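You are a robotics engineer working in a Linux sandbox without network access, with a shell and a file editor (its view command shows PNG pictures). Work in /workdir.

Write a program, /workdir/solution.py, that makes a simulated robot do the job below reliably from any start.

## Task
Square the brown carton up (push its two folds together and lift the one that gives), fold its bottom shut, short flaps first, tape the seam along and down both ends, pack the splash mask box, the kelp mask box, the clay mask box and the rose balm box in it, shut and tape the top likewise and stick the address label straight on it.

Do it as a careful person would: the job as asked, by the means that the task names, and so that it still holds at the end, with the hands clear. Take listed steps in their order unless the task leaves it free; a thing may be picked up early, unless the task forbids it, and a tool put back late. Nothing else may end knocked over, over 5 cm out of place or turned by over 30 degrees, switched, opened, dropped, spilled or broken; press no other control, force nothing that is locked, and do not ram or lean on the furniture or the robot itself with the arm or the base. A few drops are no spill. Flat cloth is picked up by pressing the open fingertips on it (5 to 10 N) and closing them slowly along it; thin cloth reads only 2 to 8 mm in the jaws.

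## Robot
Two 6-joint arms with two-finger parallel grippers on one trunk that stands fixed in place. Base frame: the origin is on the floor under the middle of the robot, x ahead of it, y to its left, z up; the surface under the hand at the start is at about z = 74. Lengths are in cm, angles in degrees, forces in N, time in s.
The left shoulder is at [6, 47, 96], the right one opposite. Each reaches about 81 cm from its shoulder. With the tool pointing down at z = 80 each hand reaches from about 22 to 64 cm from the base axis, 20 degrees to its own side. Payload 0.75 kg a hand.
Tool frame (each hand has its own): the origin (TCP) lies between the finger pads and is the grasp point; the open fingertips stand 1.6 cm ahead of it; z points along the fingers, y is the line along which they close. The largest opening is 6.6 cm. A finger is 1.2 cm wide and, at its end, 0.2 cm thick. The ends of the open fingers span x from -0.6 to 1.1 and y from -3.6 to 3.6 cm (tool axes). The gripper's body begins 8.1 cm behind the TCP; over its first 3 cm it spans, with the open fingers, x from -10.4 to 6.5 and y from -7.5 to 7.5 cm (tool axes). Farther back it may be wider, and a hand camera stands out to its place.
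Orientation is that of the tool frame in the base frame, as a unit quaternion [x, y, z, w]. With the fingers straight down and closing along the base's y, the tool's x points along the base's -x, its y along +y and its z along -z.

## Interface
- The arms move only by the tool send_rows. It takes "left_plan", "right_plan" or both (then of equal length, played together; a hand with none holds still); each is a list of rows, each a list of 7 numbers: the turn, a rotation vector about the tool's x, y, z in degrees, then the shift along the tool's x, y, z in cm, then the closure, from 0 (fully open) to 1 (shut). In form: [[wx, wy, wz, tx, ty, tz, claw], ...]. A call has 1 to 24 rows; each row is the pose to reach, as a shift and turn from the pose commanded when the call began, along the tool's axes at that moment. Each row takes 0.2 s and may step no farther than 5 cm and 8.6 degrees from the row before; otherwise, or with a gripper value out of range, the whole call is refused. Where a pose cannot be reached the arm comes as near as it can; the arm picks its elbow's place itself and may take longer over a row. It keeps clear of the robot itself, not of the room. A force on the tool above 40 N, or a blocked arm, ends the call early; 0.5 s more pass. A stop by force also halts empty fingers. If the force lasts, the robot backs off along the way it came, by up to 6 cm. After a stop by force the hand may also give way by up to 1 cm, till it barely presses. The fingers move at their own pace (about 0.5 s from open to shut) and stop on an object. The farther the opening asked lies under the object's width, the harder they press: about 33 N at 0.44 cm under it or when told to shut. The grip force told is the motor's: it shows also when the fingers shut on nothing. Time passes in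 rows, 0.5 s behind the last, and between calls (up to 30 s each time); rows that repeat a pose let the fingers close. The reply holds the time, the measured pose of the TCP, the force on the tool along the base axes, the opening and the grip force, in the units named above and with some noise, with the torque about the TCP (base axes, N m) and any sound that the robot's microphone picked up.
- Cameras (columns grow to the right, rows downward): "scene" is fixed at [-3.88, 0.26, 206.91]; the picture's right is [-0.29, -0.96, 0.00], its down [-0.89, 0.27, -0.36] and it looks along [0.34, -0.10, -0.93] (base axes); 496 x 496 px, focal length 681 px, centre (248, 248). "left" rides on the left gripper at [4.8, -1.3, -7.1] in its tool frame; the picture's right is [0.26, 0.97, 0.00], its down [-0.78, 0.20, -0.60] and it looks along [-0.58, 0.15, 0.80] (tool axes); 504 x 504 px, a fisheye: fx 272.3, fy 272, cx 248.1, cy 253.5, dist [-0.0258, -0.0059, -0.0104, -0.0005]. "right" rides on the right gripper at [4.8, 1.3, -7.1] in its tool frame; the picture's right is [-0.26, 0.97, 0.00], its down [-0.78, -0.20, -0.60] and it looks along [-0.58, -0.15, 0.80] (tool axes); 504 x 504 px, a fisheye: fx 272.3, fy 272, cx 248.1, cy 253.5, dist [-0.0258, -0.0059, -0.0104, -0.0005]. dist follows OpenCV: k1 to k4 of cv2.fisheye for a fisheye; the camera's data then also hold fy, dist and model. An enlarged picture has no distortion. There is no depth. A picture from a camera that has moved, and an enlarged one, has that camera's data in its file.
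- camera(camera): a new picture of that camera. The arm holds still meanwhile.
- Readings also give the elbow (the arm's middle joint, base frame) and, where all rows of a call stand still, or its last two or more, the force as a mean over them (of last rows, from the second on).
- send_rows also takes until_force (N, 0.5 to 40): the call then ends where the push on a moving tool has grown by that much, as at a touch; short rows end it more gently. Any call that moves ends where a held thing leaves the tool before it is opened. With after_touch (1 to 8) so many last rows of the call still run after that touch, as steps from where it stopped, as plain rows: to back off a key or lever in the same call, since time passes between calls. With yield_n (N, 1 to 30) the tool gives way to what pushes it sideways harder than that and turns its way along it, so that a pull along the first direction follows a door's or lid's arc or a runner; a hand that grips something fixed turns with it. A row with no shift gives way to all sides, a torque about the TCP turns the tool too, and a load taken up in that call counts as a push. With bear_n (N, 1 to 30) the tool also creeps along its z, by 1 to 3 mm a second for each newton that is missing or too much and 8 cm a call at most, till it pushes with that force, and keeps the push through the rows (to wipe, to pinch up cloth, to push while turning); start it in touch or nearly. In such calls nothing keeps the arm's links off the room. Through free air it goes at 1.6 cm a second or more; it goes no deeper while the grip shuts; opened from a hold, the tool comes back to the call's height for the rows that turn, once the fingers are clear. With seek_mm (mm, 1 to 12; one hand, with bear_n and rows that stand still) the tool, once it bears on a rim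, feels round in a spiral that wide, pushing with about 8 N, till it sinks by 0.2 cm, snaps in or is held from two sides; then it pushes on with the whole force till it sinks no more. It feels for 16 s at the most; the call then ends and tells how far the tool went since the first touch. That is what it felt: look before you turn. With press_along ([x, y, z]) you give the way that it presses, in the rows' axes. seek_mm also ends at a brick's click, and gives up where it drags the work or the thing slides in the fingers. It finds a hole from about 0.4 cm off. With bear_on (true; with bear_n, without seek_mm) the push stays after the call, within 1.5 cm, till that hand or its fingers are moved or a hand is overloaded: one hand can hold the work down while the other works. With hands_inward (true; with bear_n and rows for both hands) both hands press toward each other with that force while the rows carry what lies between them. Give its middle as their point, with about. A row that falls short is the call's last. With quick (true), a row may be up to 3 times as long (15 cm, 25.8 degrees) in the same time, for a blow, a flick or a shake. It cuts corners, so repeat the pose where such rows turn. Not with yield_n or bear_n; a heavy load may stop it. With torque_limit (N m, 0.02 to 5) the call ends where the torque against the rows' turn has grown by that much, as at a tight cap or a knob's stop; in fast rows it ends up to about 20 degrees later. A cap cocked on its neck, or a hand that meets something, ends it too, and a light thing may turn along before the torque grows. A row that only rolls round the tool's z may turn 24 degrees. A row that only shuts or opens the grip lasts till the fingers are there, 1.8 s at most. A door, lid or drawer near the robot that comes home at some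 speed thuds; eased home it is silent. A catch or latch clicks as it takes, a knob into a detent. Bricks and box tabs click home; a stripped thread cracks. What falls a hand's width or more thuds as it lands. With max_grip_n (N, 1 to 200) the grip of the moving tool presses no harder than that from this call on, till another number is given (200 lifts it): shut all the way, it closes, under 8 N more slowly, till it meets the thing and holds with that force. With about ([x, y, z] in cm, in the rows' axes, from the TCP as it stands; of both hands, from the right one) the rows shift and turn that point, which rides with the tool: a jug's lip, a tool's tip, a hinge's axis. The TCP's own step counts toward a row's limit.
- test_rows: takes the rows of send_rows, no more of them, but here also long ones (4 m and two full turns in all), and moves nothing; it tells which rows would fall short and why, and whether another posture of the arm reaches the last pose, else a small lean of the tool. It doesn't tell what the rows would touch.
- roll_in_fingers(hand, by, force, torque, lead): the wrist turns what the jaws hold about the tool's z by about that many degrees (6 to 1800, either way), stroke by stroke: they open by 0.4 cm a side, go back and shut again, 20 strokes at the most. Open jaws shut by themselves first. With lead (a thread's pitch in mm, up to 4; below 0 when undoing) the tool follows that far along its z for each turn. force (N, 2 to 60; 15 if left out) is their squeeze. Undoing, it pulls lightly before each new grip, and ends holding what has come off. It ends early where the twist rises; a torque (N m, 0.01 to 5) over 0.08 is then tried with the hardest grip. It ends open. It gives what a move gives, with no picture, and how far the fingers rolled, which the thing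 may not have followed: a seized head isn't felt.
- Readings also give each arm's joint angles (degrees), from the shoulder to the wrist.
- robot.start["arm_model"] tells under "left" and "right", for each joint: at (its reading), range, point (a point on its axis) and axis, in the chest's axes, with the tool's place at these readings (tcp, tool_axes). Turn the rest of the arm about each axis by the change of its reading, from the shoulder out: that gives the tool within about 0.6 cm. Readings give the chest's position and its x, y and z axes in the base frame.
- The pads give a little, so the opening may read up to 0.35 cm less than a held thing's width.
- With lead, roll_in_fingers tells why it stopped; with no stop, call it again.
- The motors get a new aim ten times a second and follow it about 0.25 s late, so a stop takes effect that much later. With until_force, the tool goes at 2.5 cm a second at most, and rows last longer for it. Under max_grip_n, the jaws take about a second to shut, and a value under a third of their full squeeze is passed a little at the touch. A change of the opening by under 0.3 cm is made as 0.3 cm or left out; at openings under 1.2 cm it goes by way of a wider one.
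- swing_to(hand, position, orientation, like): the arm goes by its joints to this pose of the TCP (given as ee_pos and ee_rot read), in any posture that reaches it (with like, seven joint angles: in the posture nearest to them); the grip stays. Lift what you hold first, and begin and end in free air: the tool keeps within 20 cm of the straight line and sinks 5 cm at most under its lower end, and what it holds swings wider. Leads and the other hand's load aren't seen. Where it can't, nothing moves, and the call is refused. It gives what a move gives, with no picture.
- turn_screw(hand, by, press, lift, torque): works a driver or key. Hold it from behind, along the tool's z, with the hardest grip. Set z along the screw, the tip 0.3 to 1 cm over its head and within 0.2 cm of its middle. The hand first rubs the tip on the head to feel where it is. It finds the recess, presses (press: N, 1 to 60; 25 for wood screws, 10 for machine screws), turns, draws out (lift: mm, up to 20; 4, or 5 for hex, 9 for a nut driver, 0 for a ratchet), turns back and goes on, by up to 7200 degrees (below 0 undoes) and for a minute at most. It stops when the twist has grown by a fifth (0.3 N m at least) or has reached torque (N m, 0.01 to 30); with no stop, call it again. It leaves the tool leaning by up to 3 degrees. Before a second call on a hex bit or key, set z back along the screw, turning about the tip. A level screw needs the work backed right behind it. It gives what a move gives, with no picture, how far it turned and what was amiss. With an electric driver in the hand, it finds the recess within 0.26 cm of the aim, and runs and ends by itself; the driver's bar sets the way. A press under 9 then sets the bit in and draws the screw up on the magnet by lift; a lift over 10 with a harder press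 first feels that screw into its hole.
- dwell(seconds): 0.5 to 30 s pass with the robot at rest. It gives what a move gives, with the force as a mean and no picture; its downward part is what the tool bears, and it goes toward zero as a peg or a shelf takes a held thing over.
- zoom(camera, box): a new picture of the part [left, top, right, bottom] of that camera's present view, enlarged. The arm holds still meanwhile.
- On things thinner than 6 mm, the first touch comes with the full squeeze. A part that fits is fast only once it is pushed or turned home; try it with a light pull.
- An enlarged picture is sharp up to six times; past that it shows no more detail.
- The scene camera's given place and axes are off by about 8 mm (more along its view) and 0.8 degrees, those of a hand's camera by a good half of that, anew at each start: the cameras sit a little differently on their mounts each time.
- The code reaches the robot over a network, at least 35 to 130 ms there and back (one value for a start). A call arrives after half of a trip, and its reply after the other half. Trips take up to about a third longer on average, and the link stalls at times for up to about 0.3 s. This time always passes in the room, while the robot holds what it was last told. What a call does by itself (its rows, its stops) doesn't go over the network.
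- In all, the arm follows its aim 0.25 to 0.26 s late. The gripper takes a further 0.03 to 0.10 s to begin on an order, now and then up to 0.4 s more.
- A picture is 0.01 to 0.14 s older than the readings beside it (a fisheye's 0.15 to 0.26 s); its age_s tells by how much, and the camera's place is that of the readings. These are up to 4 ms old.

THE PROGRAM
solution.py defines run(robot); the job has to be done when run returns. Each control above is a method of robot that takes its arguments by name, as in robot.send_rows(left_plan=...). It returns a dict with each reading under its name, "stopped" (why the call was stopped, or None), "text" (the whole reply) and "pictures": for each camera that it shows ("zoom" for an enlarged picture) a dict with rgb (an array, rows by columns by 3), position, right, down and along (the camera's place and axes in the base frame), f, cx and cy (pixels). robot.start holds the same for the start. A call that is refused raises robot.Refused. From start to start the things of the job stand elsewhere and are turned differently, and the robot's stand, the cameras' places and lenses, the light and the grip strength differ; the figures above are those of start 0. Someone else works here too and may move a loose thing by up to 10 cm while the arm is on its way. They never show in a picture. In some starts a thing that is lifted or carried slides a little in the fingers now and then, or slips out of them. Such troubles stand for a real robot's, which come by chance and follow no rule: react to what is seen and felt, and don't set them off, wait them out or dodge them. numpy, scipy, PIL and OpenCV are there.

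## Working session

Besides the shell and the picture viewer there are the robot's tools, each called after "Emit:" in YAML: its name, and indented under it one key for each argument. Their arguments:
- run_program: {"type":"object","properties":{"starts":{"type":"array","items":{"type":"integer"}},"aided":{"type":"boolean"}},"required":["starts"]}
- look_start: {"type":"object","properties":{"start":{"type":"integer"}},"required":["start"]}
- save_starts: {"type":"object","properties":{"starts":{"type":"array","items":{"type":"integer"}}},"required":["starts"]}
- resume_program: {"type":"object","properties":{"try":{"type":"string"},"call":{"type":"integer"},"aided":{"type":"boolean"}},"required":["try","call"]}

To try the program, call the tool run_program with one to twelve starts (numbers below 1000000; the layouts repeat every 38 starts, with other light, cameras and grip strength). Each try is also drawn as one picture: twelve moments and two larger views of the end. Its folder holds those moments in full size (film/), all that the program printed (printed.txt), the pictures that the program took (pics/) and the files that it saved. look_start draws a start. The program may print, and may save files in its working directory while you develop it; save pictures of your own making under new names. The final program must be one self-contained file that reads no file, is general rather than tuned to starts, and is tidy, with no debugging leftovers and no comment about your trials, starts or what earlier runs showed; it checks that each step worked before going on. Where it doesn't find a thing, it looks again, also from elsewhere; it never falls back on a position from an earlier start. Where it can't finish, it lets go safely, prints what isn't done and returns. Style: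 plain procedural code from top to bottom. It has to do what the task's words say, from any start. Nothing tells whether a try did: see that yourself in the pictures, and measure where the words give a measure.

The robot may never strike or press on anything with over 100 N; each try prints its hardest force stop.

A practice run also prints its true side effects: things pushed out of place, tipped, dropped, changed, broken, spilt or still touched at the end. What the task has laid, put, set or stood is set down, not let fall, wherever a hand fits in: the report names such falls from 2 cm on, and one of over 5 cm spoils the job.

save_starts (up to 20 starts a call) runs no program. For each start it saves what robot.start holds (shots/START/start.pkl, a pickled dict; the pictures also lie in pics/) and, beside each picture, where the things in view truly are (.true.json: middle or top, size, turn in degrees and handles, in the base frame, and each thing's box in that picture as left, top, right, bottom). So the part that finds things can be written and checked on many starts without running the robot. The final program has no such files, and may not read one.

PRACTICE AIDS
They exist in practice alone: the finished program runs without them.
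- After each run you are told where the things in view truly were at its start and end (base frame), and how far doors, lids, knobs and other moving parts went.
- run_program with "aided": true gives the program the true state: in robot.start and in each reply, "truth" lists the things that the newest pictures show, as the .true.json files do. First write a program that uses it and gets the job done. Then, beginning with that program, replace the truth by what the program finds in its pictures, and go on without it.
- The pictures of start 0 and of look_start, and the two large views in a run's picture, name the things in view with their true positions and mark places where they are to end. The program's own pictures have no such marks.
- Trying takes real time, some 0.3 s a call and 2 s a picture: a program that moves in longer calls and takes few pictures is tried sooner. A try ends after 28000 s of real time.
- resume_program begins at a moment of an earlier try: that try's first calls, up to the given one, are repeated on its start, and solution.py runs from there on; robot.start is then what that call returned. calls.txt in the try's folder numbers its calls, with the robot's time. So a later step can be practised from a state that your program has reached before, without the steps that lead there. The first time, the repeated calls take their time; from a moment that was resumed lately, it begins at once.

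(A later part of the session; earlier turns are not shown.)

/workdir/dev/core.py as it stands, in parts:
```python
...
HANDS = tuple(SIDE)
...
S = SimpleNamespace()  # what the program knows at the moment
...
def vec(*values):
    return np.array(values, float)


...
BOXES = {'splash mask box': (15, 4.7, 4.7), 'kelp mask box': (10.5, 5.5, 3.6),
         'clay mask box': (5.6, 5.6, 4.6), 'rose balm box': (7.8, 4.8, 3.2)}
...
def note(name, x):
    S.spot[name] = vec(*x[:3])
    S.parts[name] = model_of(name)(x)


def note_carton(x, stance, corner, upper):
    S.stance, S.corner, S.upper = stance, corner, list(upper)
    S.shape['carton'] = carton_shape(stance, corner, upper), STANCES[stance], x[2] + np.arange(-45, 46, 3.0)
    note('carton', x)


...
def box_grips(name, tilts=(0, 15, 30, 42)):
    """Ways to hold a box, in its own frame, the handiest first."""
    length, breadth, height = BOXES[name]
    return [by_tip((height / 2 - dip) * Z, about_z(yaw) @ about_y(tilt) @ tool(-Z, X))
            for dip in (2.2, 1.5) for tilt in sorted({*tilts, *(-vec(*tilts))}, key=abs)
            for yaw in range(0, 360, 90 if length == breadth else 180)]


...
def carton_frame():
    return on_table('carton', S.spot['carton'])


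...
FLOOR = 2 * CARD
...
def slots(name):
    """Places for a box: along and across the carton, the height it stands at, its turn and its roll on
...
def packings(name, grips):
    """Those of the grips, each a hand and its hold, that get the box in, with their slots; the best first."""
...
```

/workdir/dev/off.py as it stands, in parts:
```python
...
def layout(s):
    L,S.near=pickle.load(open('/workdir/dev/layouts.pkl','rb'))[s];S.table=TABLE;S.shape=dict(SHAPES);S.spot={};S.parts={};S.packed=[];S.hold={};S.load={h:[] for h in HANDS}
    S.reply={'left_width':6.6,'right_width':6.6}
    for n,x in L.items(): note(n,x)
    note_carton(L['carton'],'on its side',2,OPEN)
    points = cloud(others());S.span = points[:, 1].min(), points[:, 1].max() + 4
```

```bash
cd /workdir; cat > /tmp/r7.py <<'E'
exec(open('/workdir/dev/off.py').read())
from multiprocessing import Pool
def f(a):
    x,y,yaw=a;out=''
    for hand in HANDS:
      best=0
      for row in (1,-1):
        layout(24);note_carton(vec(x,y,yaw),'upright',90,(-41,0,-45,0));F=carton_frame();n_ok=0
        for name in BOXES:
            op=[o for o in packings(name,[(hand,g) for g in box_grips(name,(0,8,16))])]
            if not S.packed:
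                sl=slots
                globals()['slots']=lambda n:[s for s in sl(n) if s[1]*row>0]
                op=packings(name,[(hand,g) for g in box_grips(name,(0,8,16))]);globals()['slots']=sl
                sp=(0,row*4.7,FLOOR,0,0)
            else: sp=slots(name)[0]
            n_ok=n_ok*2+bool(op)
            u,n,level,t,roll=sp
            S.shape[name]=(S.shape[name][0],level+BOXES[name][2]/2,None);note(name,vec(*(F[0]+F[1]@vec(u,n,0))[:2],yaw+t));S.packed.append(name)
        out+='%x'%n_ok
      out+='/'
    return out[:-1]
if __name__=='__main__':
  with Pool(8) as p:
    for yaw in (-10,-25,-35):
        print('yaw',yaw,'   y=-10,-7,-4,-2,0,3')
        for x in (36,38,40,42.5,45):
            print(x,*p.map(f,[(x,y,yaw) for y in (-10,-7,-4,-2,0,3)]))
E
nproc; time python3 /tmp/r7.py
```

```text
2
yaw -10    y=-10,-7,-4,-2,0,3
36 68/ff 79/ff ff/ff ff/ff ff/ff ff/ff
38 68/ff 69/ff ff/ff ff/ff ff/ff ff/b7
40 68/ff 69/ff fd/ff ff/ff ff/ff ff/b7
42.5 00/ff 68/ff 69/ff ff/ff ff/ff ff/97
45 00/ff 48/ff 68/ff 6d/ff fd/b7 ff/96
yaw -25    y=-10,-7,-4,-2,0,3
36 68/ff ed/ff ff/ff ff/ff ff/ff ff/b7
38 48/ff ed/ff ff/ff ff/ff ff/ff ff/b7
40 48/ff 68/ff ed/ff ff/ff ff/b7 ff/b7
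42.5 08/ff 48/ff ec/ff fd/f7 ff/b7 ff/97
45 00/ff 48/ff 4c/ff ec/b7 ed/b7 ff/96
yaw -35    y=-10,-7,-4,-2,0,3
36 4c/ff ed/ff ff/ff ff/ff ff/ff ff/b7
38 48/ff ec/ff ff/ff ff/ff ff/b7 ff/b7
40 48/ff cc/ff ed/ff ff/f7 ff/b7 ff/b7
42.5 08/ff 48/ff ec/ff ed/b7 ff/b7 ff/97
45 00/ff 48/ff cc/b7 ec/b7 ec/b7 ff/92
real	2m24.528s
user	4m44.995s
sys	0m0.099s
```

```bash
cd /workdir; ls; wc -l src/*.py dev/*.py
```

```text
__pycache__
dev
pics
runs
shots
solution.py
src
start0
view
   365 src/a_motion.py
   297 src/b_vision.py
   128 src/c_fit.py
   243 src/d_things.py
   133 src/e_boxes.py
   177 src/f_carton.py
    70 src/g_flaps.py
   167 src/h_tape.py
    89 src/i_over.py
   103 src/j_pack.py
    85 dev/ba.py
    37 dev/choose.py
     8 dev/col.py
  1831 dev/core.py
    59 dev/dev.py
    20 dev/fitk.py
    19 dev/hand.py
    23 dev/io2.py
    14 dev/kfit.py
    47 dev/kin.py
    23 dev/lay.py
   330 dev/lib.py
    22 dev/maps.py
    10 dev/mont.py
    20 dev/mont0.py
    39 dev/off.py
    24 dev/search1.py
    10 dev/search2.py
     6 dev/tape_util.py
  4399 total
```

```bash
cd /workdir; cat src/a_motion.py src/b_vision.py
```

```text
"""Sets a flat carton up, tapes its bottom, packs four boxes, tapes its top and labels it.

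Lengths are in cm, angles in degrees, forces in N. All places are true places in the base frame:
the joints' zero errors and the cameras' mounts are measured first and allowed for from then on.
"""
from types import SimpleNamespace

import cv2
import numpy as np
from scipy.sparse import coo_matrix
from scipy.sparse.csgraph import connected_components
from scipy.linalg import block_diag
from scipy.spatial import ConvexHull
from scipy.spatial.transform import Rotation

X, Y, Z = np.eye(3)
TABLE = 74.0
SIDE = {'left': 1, 'right': -1}
HANDS = tuple(SIDE)
OTHER = {'left': 'right', 'right': 'left'}
S = SimpleNamespace()  # what the program knows at the moment


class Failed(Exception):
    """A step that can't be finished."""


# ---------------------------------------------------------------- geometry

def vec(*values):
    return np.array(values, float)


def norm(v):
    return float(np.linalg.norm(v))


def unit(v):
    return v / np.linalg.norm(v, axis=-1, keepdims=True)


def sin(angle):
    return np.sin(np.radians(angle))


def cos(angle):
    return np.cos(np.radians(angle))


def wrap(angle, period=360):
    return (angle + period / 2) % period - period / 2


def heading(yaw):
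    return vec(cos(yaw), sin(yaw), 0)


def yaw_of(v):
    return float(np.degrees(np.arctan2(v[1], v[0])))


def turn(rotvec):
    return Rotation.from_rotvec(rotvec, degrees=True).as_matrix()


def rotvec(matrix):
    return Rotation.from_matrix(matrix).as_rotvec(degrees=True)


def about_y(angle):
    c, s = cos(angle), sin(angle)
    return np.array([[c, 0, s], [0, 1, 0], [-s, 0, c]])


def about_z(angle):
    c, s = cos(angle), sin(angle)
    return np.array([[c, -s, 0], [s, c, 0], [0, 0, 1]])


def tool(along, x):
    """The tool's axes with the fingers pointing `along` and the camera's side toward `x`."""
    z = unit(along)
    y = unit(np.cross(z, x))
    return np.column_stack([np.cross(y, z), y, z])


def jaws(along, y):
    """The tool's axes with the fingers pointing `along` and closing along `y`."""
    return tool(along, np.cross(y, along))


def by_tip(tip, axes):
    """The tool's pose that puts the middle of the fingertips at `tip`."""
    return tip - axes @ TIP, axes


# ---------------------------------------------------------------- the arms

TIP = vec(0.25, 0, 1.6)
UPPER, FORE, WRIST = vec(5.95, 0, 30), 30.0, 20.0
REACH = norm(UPPER) + FORE
LIMITS = np.array([[-175, 175], [-104, 70], [2, 178], [-175, 175], [12, 126], [-175, 175]])
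FRICTION = vec(0.33, 0.68, 0.52, 0.25, 0.25, 0.35)  # how far each joint trails its aim
STIFFNESS = vec(1.4, 5.4, 4.5, 0.68, 1.6, 0.4)  # N m a degree


def shoulder(hand):
    return vec(6, 47 * SIDE[hand], 96)


def chain(hand, q):
    """The tool's pose, the joints' axes and a point on each axis."""
    s, base = -SIDE[hand], shoulder(hand)
    r1 = about_z(s * q[0])
    elbow = base + r1 @ about_y(q[1]) @ UPPER
    r3 = r1 @ about_y(q[1] + q[2])
    wrist = elbow + r3[:, 2] * FORE
    r4 = r3 @ about_z(s * q[3])
    axes = r4 @ about_y(q[4]) @ about_z(s * q[5])
    return ((wrist + axes[:, 2] * WRIST, axes),
            np.array([s * Z, r1[:, 1], r1[:, 1], s * r3[:, 2], r4[:, 1], s * axes[:, 2]]),
            np.array([base, base, elbow, wrist, wrist, wrist]))


def forward(hand, q):
    return chain(hand, q)[0]


def slack(hand, pose):
    """How much farther the arm could stretch at this pose."""
    return REACH - norm(pose[0] - WRIST * pose[1][:, 2] - shoulder(hand))


def inverse(hand, pose):
    """The joint angles, with the wrist bent the usual way; an arm that falls short is stretched."""
    s, upper = -SIDE[hand], norm(UPPER)
    w = pose[0] - WRIST * pose[1][:, 2] - shoulder(hand)
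    d = min(norm(w), REACH - 0.5)
    crank = np.arctan2(UPPER[0], UPPER[2])
    q2 = np.arctan2(norm(w[:2]), w[2]) - np.arccos((upper ** 2 + d * d - FORE ** 2) / (2 * upper * d))
    q3 = np.arccos((d * d - upper ** 2 - FORE ** 2) / (2 * upper * FORE))
    m = (about_z(yaw_of(w)) @ about_y(np.degrees(q2 + q3))).T @ pose[1]
    return np.degrees([s * np.arctan2(w[1], w[0]), q2 - crank, q3 + crank, s * np.arctan2(m[1, 2], m[0, 2]),
                       np.arccos(np.clip(m[2, 2], -1, 1)), s * np.arctan2(m[2, 1], -m[2, 0])])


def leeway(hand, poses):
    """How far the arm keeps from its limits on the way through these poses; 5 degrees count as 1 cm."""
    path = poses[:1] + [p for a, b in zip(poses, poses[1:]) for p in between(a, b, count_steps(a, b, 12, 25))]
    q = np.array([inverse(hand, pose) for pose in path])
    if np.abs(np.diff(q, axis=0)).max(initial=0) > 100:
        return -10
    return min((q - LIMITS[:, 0]).min() / 5, (LIMITS[:, 1] - q).min() / 5, *(slack(hand, pose) for pose in path))


def leaning(hand, tip, axes, spare=2.5):
    """The pose with the fingertips at `tip`, leant toward the shoulder as far as the reach asks for."""
    pivot = unit(np.cross(axes[:, 2], tip - shoulder(hand)))
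    for angle in range(26):
        pose = by_tip(tip, turn(angle * pivot) @ axes)
        if slack(hand, pose) > spare:
            break
    return pose


def levers(hand, q):
    """How the hand's working point shifts (m) for a radian of each joint."""
    (place, axes), joint_axes, points = chain(hand, q)
    return np.cross(joint_axes, place + axes @ S.point[hand] - points) / 100


def read_joints(hand, reply):
    return np.delete(np.array(reply[hand + '_joint angles'], float), 2)


def read_pose(hand, reply):
    return vec(*reply[hand + '_ee_pos']), Rotation.from_quat(reply[hand + '_ee_rot']).as_matrix()


def true_pose(hand, reply, zero):
    """Where the tool is, given the joints' zero errors."""
    q = read_joints(hand, reply)
    (p, axes), (p0, axes0), (p1, axes1) = read_pose(hand, reply), forward(hand, q), forward(hand, q + zero)
    return p + p1 - p0, axes1 @ axes0.T @ axes


def joints(hand):
    return read_joints(hand, S.reply) + S.zero[hand]


def pose_of(hand):
    return true_pose(hand, S.reply, S.zero[hand])


def tip_of(hand):
    place, axes = pose_of(hand)
    return place + axes @ TIP


def lag(hand):
    """How far the hand's working point is from its aim."""
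    place, axes = pose_of(hand)
    return S.aim[hand][0] - place + (S.aim[hand][1] - axes) @ S.point[hand]


def width(hand):
    return S.reply[hand + '_width']


def take(reply):
    S.reply = reply
    S.heard += reply.get('heard') or ''


def begin(robot):
    S.robot, S.reply, S.heard = robot, robot.start, ''
    S.zero = {hand: np.zeros(6) for hand in HANDS}
    S.mount = {camera: np.zeros(6) for camera in HANDS + ('scene',)}
    S.claw, S.point = {hand: 0.0 for hand in HANDS}, {hand: TIP for hand in HANDS}
    S.load, S.hold, S.packed = {hand: [] for hand in HANDS}, {}, []
    S.aim, S.order, S.lead, S.push = {}, {}, {}, {}
    for hand in HANDS:
        forget(hand)


def forget(hand):
    """Takes the hand's present pose for its aim."""
    S.aim[hand], S.order[hand] = pose_of(hand), read_pose(hand, S.reply)
    S.lead[hand], S.push[hand] = np.zeros(6), np.zeros(3)


def order_for(hand, q, lead, push):
    """The pose to command so that the soft joints come to q while the working point gives that push."""
    return forward(hand, q - S.zero[hand] + lead + levers(hand, q) @ push / STIFFNESS)


def between(a, b, n):
    swing = rotvec(b[1] @ a[1].T)
    return [(a[0] + (b[0] - a[0]) * k / n, turn(swing * k / n) @ a[1]) for k in range(1, n + 1)]


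def count_steps(a, b, step, angle):
    return max(1, int(np.ceil(max(norm(b[0] - a[0]) / step, norm(rotvec(b[1] @ a[1].T)) / angle) - 1e-6)))


def send(paths, claws=None, pushes=None, **options):
    """Plays a list of poses for each hand together; pushes are eased in. False if it was stopped."""
    n = max(len(path) for path in paths.values())
    S.claw.update(claws or {})
    rows = {hand: [] for hand in paths}
    last = {hand: (inverse(hand, S.aim[hand]), S.order[hand]) for hand in paths}
    for k in range(n):
        now = {}
        for hand, path in paths.items():
            q = inverse(hand, path[min(k, len(path) - 1)])
            S.lead[hand] = np.clip(S.lead[hand] + 3 * (q - last[hand][0]), -FRICTION, FRICTION)
            if pushes and hand in pushes:
                S.push[hand] = S.push[hand] + (pushes[hand] - S.push[hand]) / (n - k)
            now[hand] = q, order_for(hand, q, S.lead[hand], S.push[hand])
        parts = max(count_steps(last[hand][1], now[hand][1], 4.9, 8.5) for hand in paths)
        for hand in paths:
            rows[hand] += between(last[hand][1], now[hand][1], parts)
        last = now
    for first in range(0, len(next(iter(rows.values()))), 24):
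        plans = {}
        for hand in paths:
            (place, axes), part = S.order[hand], rows[hand][first:first + 24]
            plans[hand + '_plan'] = [[*rotvec(axes.T @ a).tolist(), *(axes.T @ (p - place)).tolist(),
                                      float(S.claw[hand])] for p, a in part]
            S.order[hand] = part[-1]
        take(S.robot.send_rows(**plans, **options))
        if S.reply['stopped'] or any('out of reach' in key for key in S.reply):
            for hand in HANDS:
                forget(hand)
            return False
    S.aim.update({hand: path[-1] for hand, path in paths.items()})
    return True


def move(goals, step=4.0, angle=7.0, hold=0, **options):
    """Moves the hands together on straight lines; each goal is a pose or a list of poses."""
    goals = {hand: goal if isinstance(goal, list) else [goal] for hand, goal in goals.items()}
    paths = {hand: [S.aim[hand]] for hand in goals}
    for poses in zip(*goals.values()):
        n = max(count_steps(path[-1], pose, step, angle) for path, pose in zip(paths.values(), poses))
        for path, pose in zip(paths.values(), poses):
            path += between(path[-1], pose, n)
    return send({hand: path[1:] + path[-1:] * hold for hand, path in paths.items()}, **options)


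def shifted(pose, by):
    return pose[0] + by, pose[1]


def shift(hand, by, **options):
    return move({hand: shifted(S.aim[hand], by)}, **options)


def grip(hand, claw):
    send({hand: [S.aim[hand]]}, {hand: claw})


def dwell(seconds):
    take(S.robot.dwell(seconds=seconds))


def settle(*hands, within=0.15, tries=3):
    """Takes up the lag of hands that stand in free air."""
    for _ in range(tries):
        off = [hand for hand in hands if norm(lag(hand)) > within
               or norm(rotvec(S.aim[hand][1] @ pose_of(hand)[1].T)) > 0.8]
        if not off:
            return
        for hand in off:
            q = inverse(hand, pose_of(hand))
            S.order[hand] = order_for(hand, q, S.lead[hand], S.push[hand])
            rest = inverse(hand, S.aim[hand]) - q
            S.lead[hand] = np.where(np.abs(rest) > 0.08, FRICTION * np.sign(rest), S.lead[hand])
        send({hand: [S.aim[hand]] for hand in off})


def go(goals, **options):
    """Moves through free air and ends on the spot."""
    if not move(goals, **options):
        raise Failed('a hand met something on its way')
    settle(*goals)


def needed_push(hand, most):
    """The push that would take up the hand's lag."""
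    arm = levers(hand, joints(hand))
    give = 100 * arm.T @ np.diag(np.radians(1 / STIFFNESS)) @ arm
    push = S.push[hand] + 0.8 * np.linalg.solve(give + 0.08 * np.eye(3), lag(hand))
    return push * min(1, most / (norm(push) + 1e-9))


def work(goals, most, step=1.0, angle=5.0):
    """Follows lists of poses against a load, with the push that it takes but `most` at the most."""
    for poses in zip(*goals.values()):
        if not move(dict(zip(goals, poses)), step, angle, pushes={h: needed_push(h, most) for h in goals}):
            return False
    return True


def ease(*hands):
    """Takes the push off."""
    send({hand: [S.aim[hand]] * 2 for hand in hands}, pushes={hand: np.zeros(3) for hand in hands})


def joint_path(hand, postures):
    """The poses on the way from the hand's aim through these postures, straight in the joints."""
    path, a = [], inverse(hand, S.aim[hand])
    for b in postures:
        n, part = 0, None
        while not part or any(count_steps(p, q, 4.2, 7.5) > 1 for p, q in zip(part, part[1:])):
            n += 1 + n // 4
            part = [forward(hand, a + (b - a) * k / n) for k in range(n + 1)]
        path, a = path + part[1:], b
    return path


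def swing(postures):
    """Goes through free air by the joints; each hand has a list of postures."""
    if not send({hand: joint_path(hand, own) for hand, own in postures.items()}):
        raise Failed('a hand met something on its way')

# ---------------------------------------------------------------- solids

def solid(points):
    """The convex hull of some points: its corners, its faces' planes and short pieces of its edges,
    each with its middle, half its length and the normals of its two faces."""
    points = np.array(points, float)
    hull, pieces = ConvexHull(points), []
    for i, others in enumerate(hull.neighbors):
        for j in others:
            faces = hull.equations[[i, j], :3]
            if i < j and faces[0] @ faces[1] < 0.9999:
                a, b = points[np.intersect1d(hull.simplices[i], hull.simplices[j])]
                n = round(norm(b - a) / 2.4 + 0.1)
                pieces += [(a + (b - a) * (k + 0.5) / n, (b - a) / 2 / n, *faces) for k in range(n)]
    return SimpleNamespace(corners=points, planes=np.unique(hull.equations.round(5), axis=0),
                           pieces=np.array(pieces).reshape(-1, 4, 3))


def corners(xs, ys, zs):
    return [(x, y, z) for x in xs for y in ys for z in zs]


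def block(xs, ys, zs):
    return solid(corners(xs, ys, zs))


def drum(x, y, radius, zs, sides=20):
    return solid([(x + radius * cos(a), y + radius * sin(a), z)
                  for a in np.arange(sides) * 360 / sides for z in zs])


def first_hit(parts, origin, rays):
    """How far each ray goes till it meets one of the parts, each a solid with its place and axes."""
    hit = np.full(len(rays), np.inf)
    for shape, place, axes in parts:
        height = shape.planes[:, :3] @ (axes.T @ (origin - place)) + shape.planes[:, 3]
        slope = rays @ (axes @ shape.planes[:, :3].T) + 1e-12
        t = -height / slope
        enter, leave = np.where(slope < 0, t, -np.inf).max(1), np.where(slope > 0, t, np.inf).min(1)
        hit = np.where((enter < leave) & (enter > 0), np.minimum(hit, enter), hit)
    return hit


FINGER = {s: solid(corners((-0.8, 1.3), (-0.2 * s, 0.5 * s), (1.8,))
                   + corners((-2.9, 2.9), (-0.2 * s, 3.6 * s), (-4,))
                   + corners((-3.2, 3.2), (-0.2 * s, 4.4 * s), (-8,))) for s in (1, -1)}
PALM = [block((-3.5, 3.5), (-7.5, 7.5), (-11, -7.6)), block((-10.4, -3), (-2.6, 2.6), (-13.5, -8)),
        block((-3.5, 3.5), (-3.5, 3.5), (-23, -11)), block((3.5, 6.5), (-3, 3), (-9.5, -7))]
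LINK = block((-4.5, 4.5), (-4.5, 4.5), (-3, 33))


def hand_parts(pose, opening):
    place, axes = pose
    return [(FINGER[s], place + axes[:, 1] * s * opening / 2, axes) for s in (1, -1)] \
        + [(shape, place, axes) for shape in PALM]


def links(hand, q):
    _, joint_axes, points = chain(hand, q)
    return [(LINK, a, jaws(b - a, joint_axes[1])) for a, b in (points[1:3], points[2:4])]


def arm_parts(camera, reply):
    """The arms as that camera sees them."""
    parts = []
    for hand in HANDS:
        q = read_joints(hand, reply) + S.zero[hand]
        parts += hand_parts(forward(hand, q), reply[hand + '_width'])[:-1 if hand == camera else None]
        parts += links(hand, q)
    return parts


# ---------------------------------------------------------------- cameras

def place_camera(view, zero, mount):
    """The camera's true place and axes, given the errors of the joints and of its mount."""
    if view.camera == 'scene':
        return view.told[0] + mount[:3], turn(mount[3:]) @ view.told[1]
    place, axes = read_pose(view.camera, view.reply)
    true_place, true_axes = true_pose(view.camera, view.reply, zero)
    return (true_place + true_axes @ (axes.T @ (view.told[0] - place) + mount[:3]),
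            true_axes @ turn(mount[3:]) @ axes.T @ view.told[1])


def prepare(view):
    """Works out where the picture was taken from and where the arms hide the room."""
    view.origin, view.axes = place_camera(view, S.zero.get(view.camera), S.mount[view.camera])
    height, breadth = view.rgb.shape[:2]
    grid = np.stack(np.meshgrid(np.arange(2, breadth, 4), np.arange(2, height, 4)), -1)
    depth = first_hit(arm_parts(view.camera, view.reply), view.origin, rays_of(view, grid.reshape(-1, 2)))
    depth = np.minimum(depth, 1000).reshape(grid.shape[:2]).astype(np.float32)
    if view.dist is not None:
        depth[np.linalg.norm(grid - view.centre, axis=-1) > 272] = 0
    view.depth = cv2.erode(depth, np.ones((3, 3), np.uint8))
    view.tone = cv2.GaussianBlur(np.log(view.rgb.astype(np.float32) + 30), (0, 0), 0.7)
    return view


def picture(camera, box=None):
    if box is None:
        data = S.robot.camera(camera=camera)['pictures'][camera]
    else:
        data = S.robot.zoom(camera=camera, box=[int(round(v)) for v in box])['pictures']['zoom']
    axes = Rotation.from_matrix(np.column_stack([data['right'], data['down'], data['along']])).as_matrix()
    return prepare(SimpleNamespace(
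        camera=camera, rgb=np.array(data['rgb']), told=(vec(*data['position']), axes),
        reply={key: value for key, value in S.reply.items() if key.startswith(HANDS)},
        focal=vec(data['f'], data.get('fy') or data['f']), centre=vec(data['cx'], data['cy']),
        dist=data['dist'] if data.get('model') == 'fisheye' else None))


def overview(middle, radius):
    """An enlarged picture of that part of the room from the scene camera."""
    size = S.scene.rgb.shape[0]
    half = min(radius * S.scene.focal[0] / norm(middle - S.scene.origin), size / 2 - 1)
    spot = np.clip(project(S.scene, middle), half, size - half)
    return picture('scene', [*(spot - half), *(spot + half)])


def bulge(view, angle):
    return 1 + sum(k * angle ** (2 * i + 2) for i, k in enumerate(view.dist))


def project(view, points):
    q = (points - view.origin) @ view.axes
    if view.dist is None:
        return view.centre + view.focal * q[..., :2] / np.maximum(q[..., 2:], 1e-3)
    radius = np.linalg.norm(q[..., :2], axis=-1, keepdims=True) + 1e-9
    angle = np.minimum(np.arctan2(radius, q[..., 2:]), 1.35)
    return view.centre + view.focal * q[..., :2] / radius * angle * bulge(view, angle)


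def rays_of(view, pixels):
    q = (pixels - view.centre) / view.focal
    if view.dist is None:
        return unit(np.column_stack([q, np.ones(len(q))])) @ view.axes.T
    angle = radius = np.linalg.norm(q, axis=-1, keepdims=True) + 1e-9
    for _ in range(8):
        angle = np.minimum(radius / bulge(view, angle), 1.35)
    return np.hstack([q / radius * np.sin(angle), np.cos(angle)]) @ view.axes.T


def sample(image, pixels):
    pixels = (pixels - 0.5).astype(np.float32)
    return cv2.remap(image, pixels[..., 0], pixels[..., 1], cv2.INTER_LINEAR, borderMode=cv2.BORDER_REPLICATE)


def in_sight(view, points, pixels):
    inside = ((pixels > 3) & (pixels < vec(*view.rgb.shape[1::-1]) - 3)).all(-1)
    cell = np.clip(pixels // 4, 0, vec(*view.depth.shape[::-1]) - 1).astype(int)
    return inside & (view.depth[cell[..., 1], cell[..., 0]] > np.linalg.norm(points - view.origin, axis=-1))


def looking(hand, eye, target, up=Z):
    """The tool's pose that puts the hand's camera at `eye`, facing `target`."""
    s = SIDE[hand]
    axes = tool(target - eye, -up) @ tool(vec(-0.58, 0.15 * s, 0.8), vec(-0.78, 0.2 * s, -0.6)).T
    return eye - axes @ vec(4.8, -1.3 * s, -7.1), axes


# ---------------------------------------------------------------- calibration

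AWAY = vec(-20, -20, 105, 0, 85, 0)
SURVEY = [(47, -24, 138, -47, 45, -13), (76, 40, 51, -28, 94, 30), (70, 26, 56, -11, 69, 107),
          (62, 52, 34, -53, 93, -35), (68, 39, 51, -62, 72, -134), (30, 10, 80, 0, 75, -40),
          (4, 32, 68, 49, 110, -24), (7, 35, 50, 54, 106, 28), (6, 16, 91, 73, 72, 56),
          (-3, -15, 144, 79, 65, -26), (13, -31, 144, 56, 53, -12), (8, -12, 100, 0, 100, 8)]


def features(view):
    mask = cv2.resize((view.depth > 900).astype(np.uint8), view.rgb.shape[1::-1])
    finder = cv2.SIFT_create(1500, contrastThreshold=0.015, enable_precise_upscale=True)
    spots, looks = finder.detectAndCompute(cv2.cvtColor(view.rgb, cv2.COLOR_RGB2GRAY), mask)
    if len(spots) < 2:
        return np.zeros((2, 2)), np.zeros((2, 128), np.float32)
    return np.array([spot.pt for spot in spots]) + 0.5, np.sqrt(looks / looks.sum(1, keepdims=True))


def link_features(views, found, tolerance, ratio):
    """Chains like features whose rays meet: the view, the landmark and the ray of each sighting."""
    rays = [rays_of(view, spots) for view, (spots, _) in zip(views, found)]
    first = np.cumsum([0] + [len(r) for r in rays])
    links = []
    for a in range(len(views)):
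        for b in range(a):
            likeness = found[a][1] @ found[b][1].T
            i, j = np.arange(len(likeness)), likeness.argmax(1)
            best, mutual = likeness[i, j], likeness.argmax(0)[j] == i
            likeness[i, j] = -1
            keep = mutual & (1 - best < ratio ** 2 * (1 - likeness.max(1)))
            i, j = i[keep], j[keep]
            u, v, base = rays[a][i], rays[b][j], views[b].origin - views[a].origin
            uv = (u * v).sum(1)
            s = (u @ base - uv * (v @ base)) / np.maximum(1 - uv ** 2, 1e-6)
            t = s * uv - v @ base
            gap = np.linalg.norm(u * s[:, None] - v * t[:, None] - base, axis=1)
            keep = (s > 5) & (t > 5) & (gap < np.radians(tolerance) * (s + t))
            if keep.sum() >= 4:
                links.append([i[keep] + first[a], j[keep] + first[b]])
    if not links:
        raise Failed('the cameras show too little to measure the arms by')
    links = np.hstack(links)
    mark = connected_components(coo_matrix((np.ones(links.shape[1]), links), (first[-1],) * 2), False)[1]
    owner = np.repeat(np.arange(len(views)), np.diff(first))
    count, distinct = np.bincount(mark), np.bincount(np.unique(mark * 100 + owner) // 100)
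    keep = (count[mark] >= 3) & (distinct[mark] >= 0.8 * count[mark])
    owner = owner[keep]
    own_rays = np.einsum('ni,nij->nj', np.vstack(rays)[keep], np.array([v.axes for v in views])[owner])
    return owner, np.unique(mark[keep], return_inverse=True)[1], own_rays


def totals(index, values, shape):
    out = np.zeros(shape + values.shape[1:])
    np.add.at(out, index, values)
    return out


def split_errors(x):
    return {'left': x[:6], 'right': x[6:12]}, {'left': x[12:18], 'right': x[18:24], 'scene': x[24:]}


def adjust(views, owner, mark, own_rays, x, tolerances):
    """Bundle adjustment of the landmarks, the joints' zero errors and the cameras' mounts."""
    spread = np.r_[[0.8, 0.6, 0.5, 2, 2, 2] * 2, ([0.4] * 3 + [0.25] * 3) * 2, [0.7] * 6]

    def cameras(errors):
        zero, mount = split_errors(errors)
        poses = [place_camera(view, zero.get(view.camera), mount[view.camera]) for view in views]
        return np.array([pose[0] for pose in poses]), np.array([pose[1] for pose in poses])

    origins, axes = cameras(x)
    effect = np.column_stack([
        np.hstack([o - origins, rotvec(a @ axes.swapaxes(1, 2))]).ravel() / 0.01
        for o, a in map(cameras, x + 0.01 * np.eye(len(x)))])
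    n, m, points = mark.max() + 1, len(views), None
    for tolerance in np.radians(tolerances):
        origins, axes = cameras(x)
        start, ray = origins[owner], np.einsum('nij,nj->ni', axes[owner], own_rays)
        if points is None:
            across = np.eye(3) - ray[:, :, None] * ray[:, None]
            points = np.linalg.solve(totals(mark, across, (n,)) + 1e-7 * np.eye(3),
                                     totals(mark, across @ start[..., None], (n,)))[..., 0]
        distance = np.linalg.norm(points[mark] - start, axis=1)[:, None]
        toward = (points[mark] - start) / distance
        miss = (toward - ray)[..., None]
        weight = 1 / (tolerance ** 2 + (miss ** 2).sum(1, keepdims=True))
        by_point = (np.eye(3) - toward[:, :, None] * toward[:, None]) / distance[..., None]
        by_view = np.concatenate([-by_point, np.radians(np.cross(np.eye(3), ray[:, None]))], 2)
        point_t, view_t = by_point.swapaxes(1, 2) * weight, by_view.swapaxes(1, 2) * weight
        own = totals(mark, point_t @ by_point, (n,))
        own = np.linalg.inv(own + 1e-4 * np.eye(3) * (1 + np.trace(own, axis1=1, axis2=2))[:, None, None])
        pull = totals(mark, point_t @ miss, (n,))
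        shared = totals((owner, mark), view_t @ by_point, (m, n))
        passed, shared = (a.swapaxes(1, 2).reshape(6 * m, -1) for a in (shared @ own, shared))
        normal = block_diag(*totals(owner, view_t @ by_view, (m,))) - passed @ shared.T
        slope = totals(owner, view_t @ miss, (m,)).ravel() - passed @ pull.ravel()
        change = -np.linalg.solve(effect.T @ normal @ effect + np.diag(spread ** -2),
                                  effect.T @ slope + x / spread ** 2)
        x = x + change
        points = points - (own @ (pull + (shared.T @ effect @ change).reshape(n, 3, 1)))[..., 0]
    return x, points, np.linalg.norm(miss[..., 0], axis=1) < np.radians(0.25)


def solve_errors(views):
    found = [features(view) for view in views]
    x = np.zeros(30)
    for links, tolerances in (((6, 0.75), np.geomspace(3, 0.12, 12)), ((0.3, 0.88), np.geomspace(0.3, 0.1, 8))):
        owner, mark, own_rays = link_features(views, found, *links)
        x, points, fits = adjust(views, owner, mark, own_rays, x, tolerances)
        S.zero, S.mount = split_errors(x)
        for view in views:
            prepare(view)
    S.landmarks = points[np.bincount(mark, fits) >= 4]
    return np.bincount(owner, fits, len(views))


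def calibrate():
    """Looks at the table from many postures and works out the errors of the arms and cameras."""
    swing({hand: [AWAY] for hand in HANDS})
    S.scene = picture('scene')
    views = [S.scene, overview(vec(55, 0, TABLE), 28)]
    for nudge in (0, 5):
        for hand in HANDS:
            for q in SURVEY:
                swing({hand: [vec(*q) + nudge * vec(0, -1, 0, 1, 0, 1)]})
                dwell(0.5)
                views.append(picture(hand))
            swing({hand: [AWAY]})
        good = solve_errors(views) >= 25
        for hand in HANDS:
            forget(hand)
        seen = [view.camera for view, ok in zip(views, good) if ok]
        if 'scene' in seen and min(seen.count(hand) for hand in HANDS) >= 7:
            return views
    raise Failed('the cameras show too little to measure the arms by')
```

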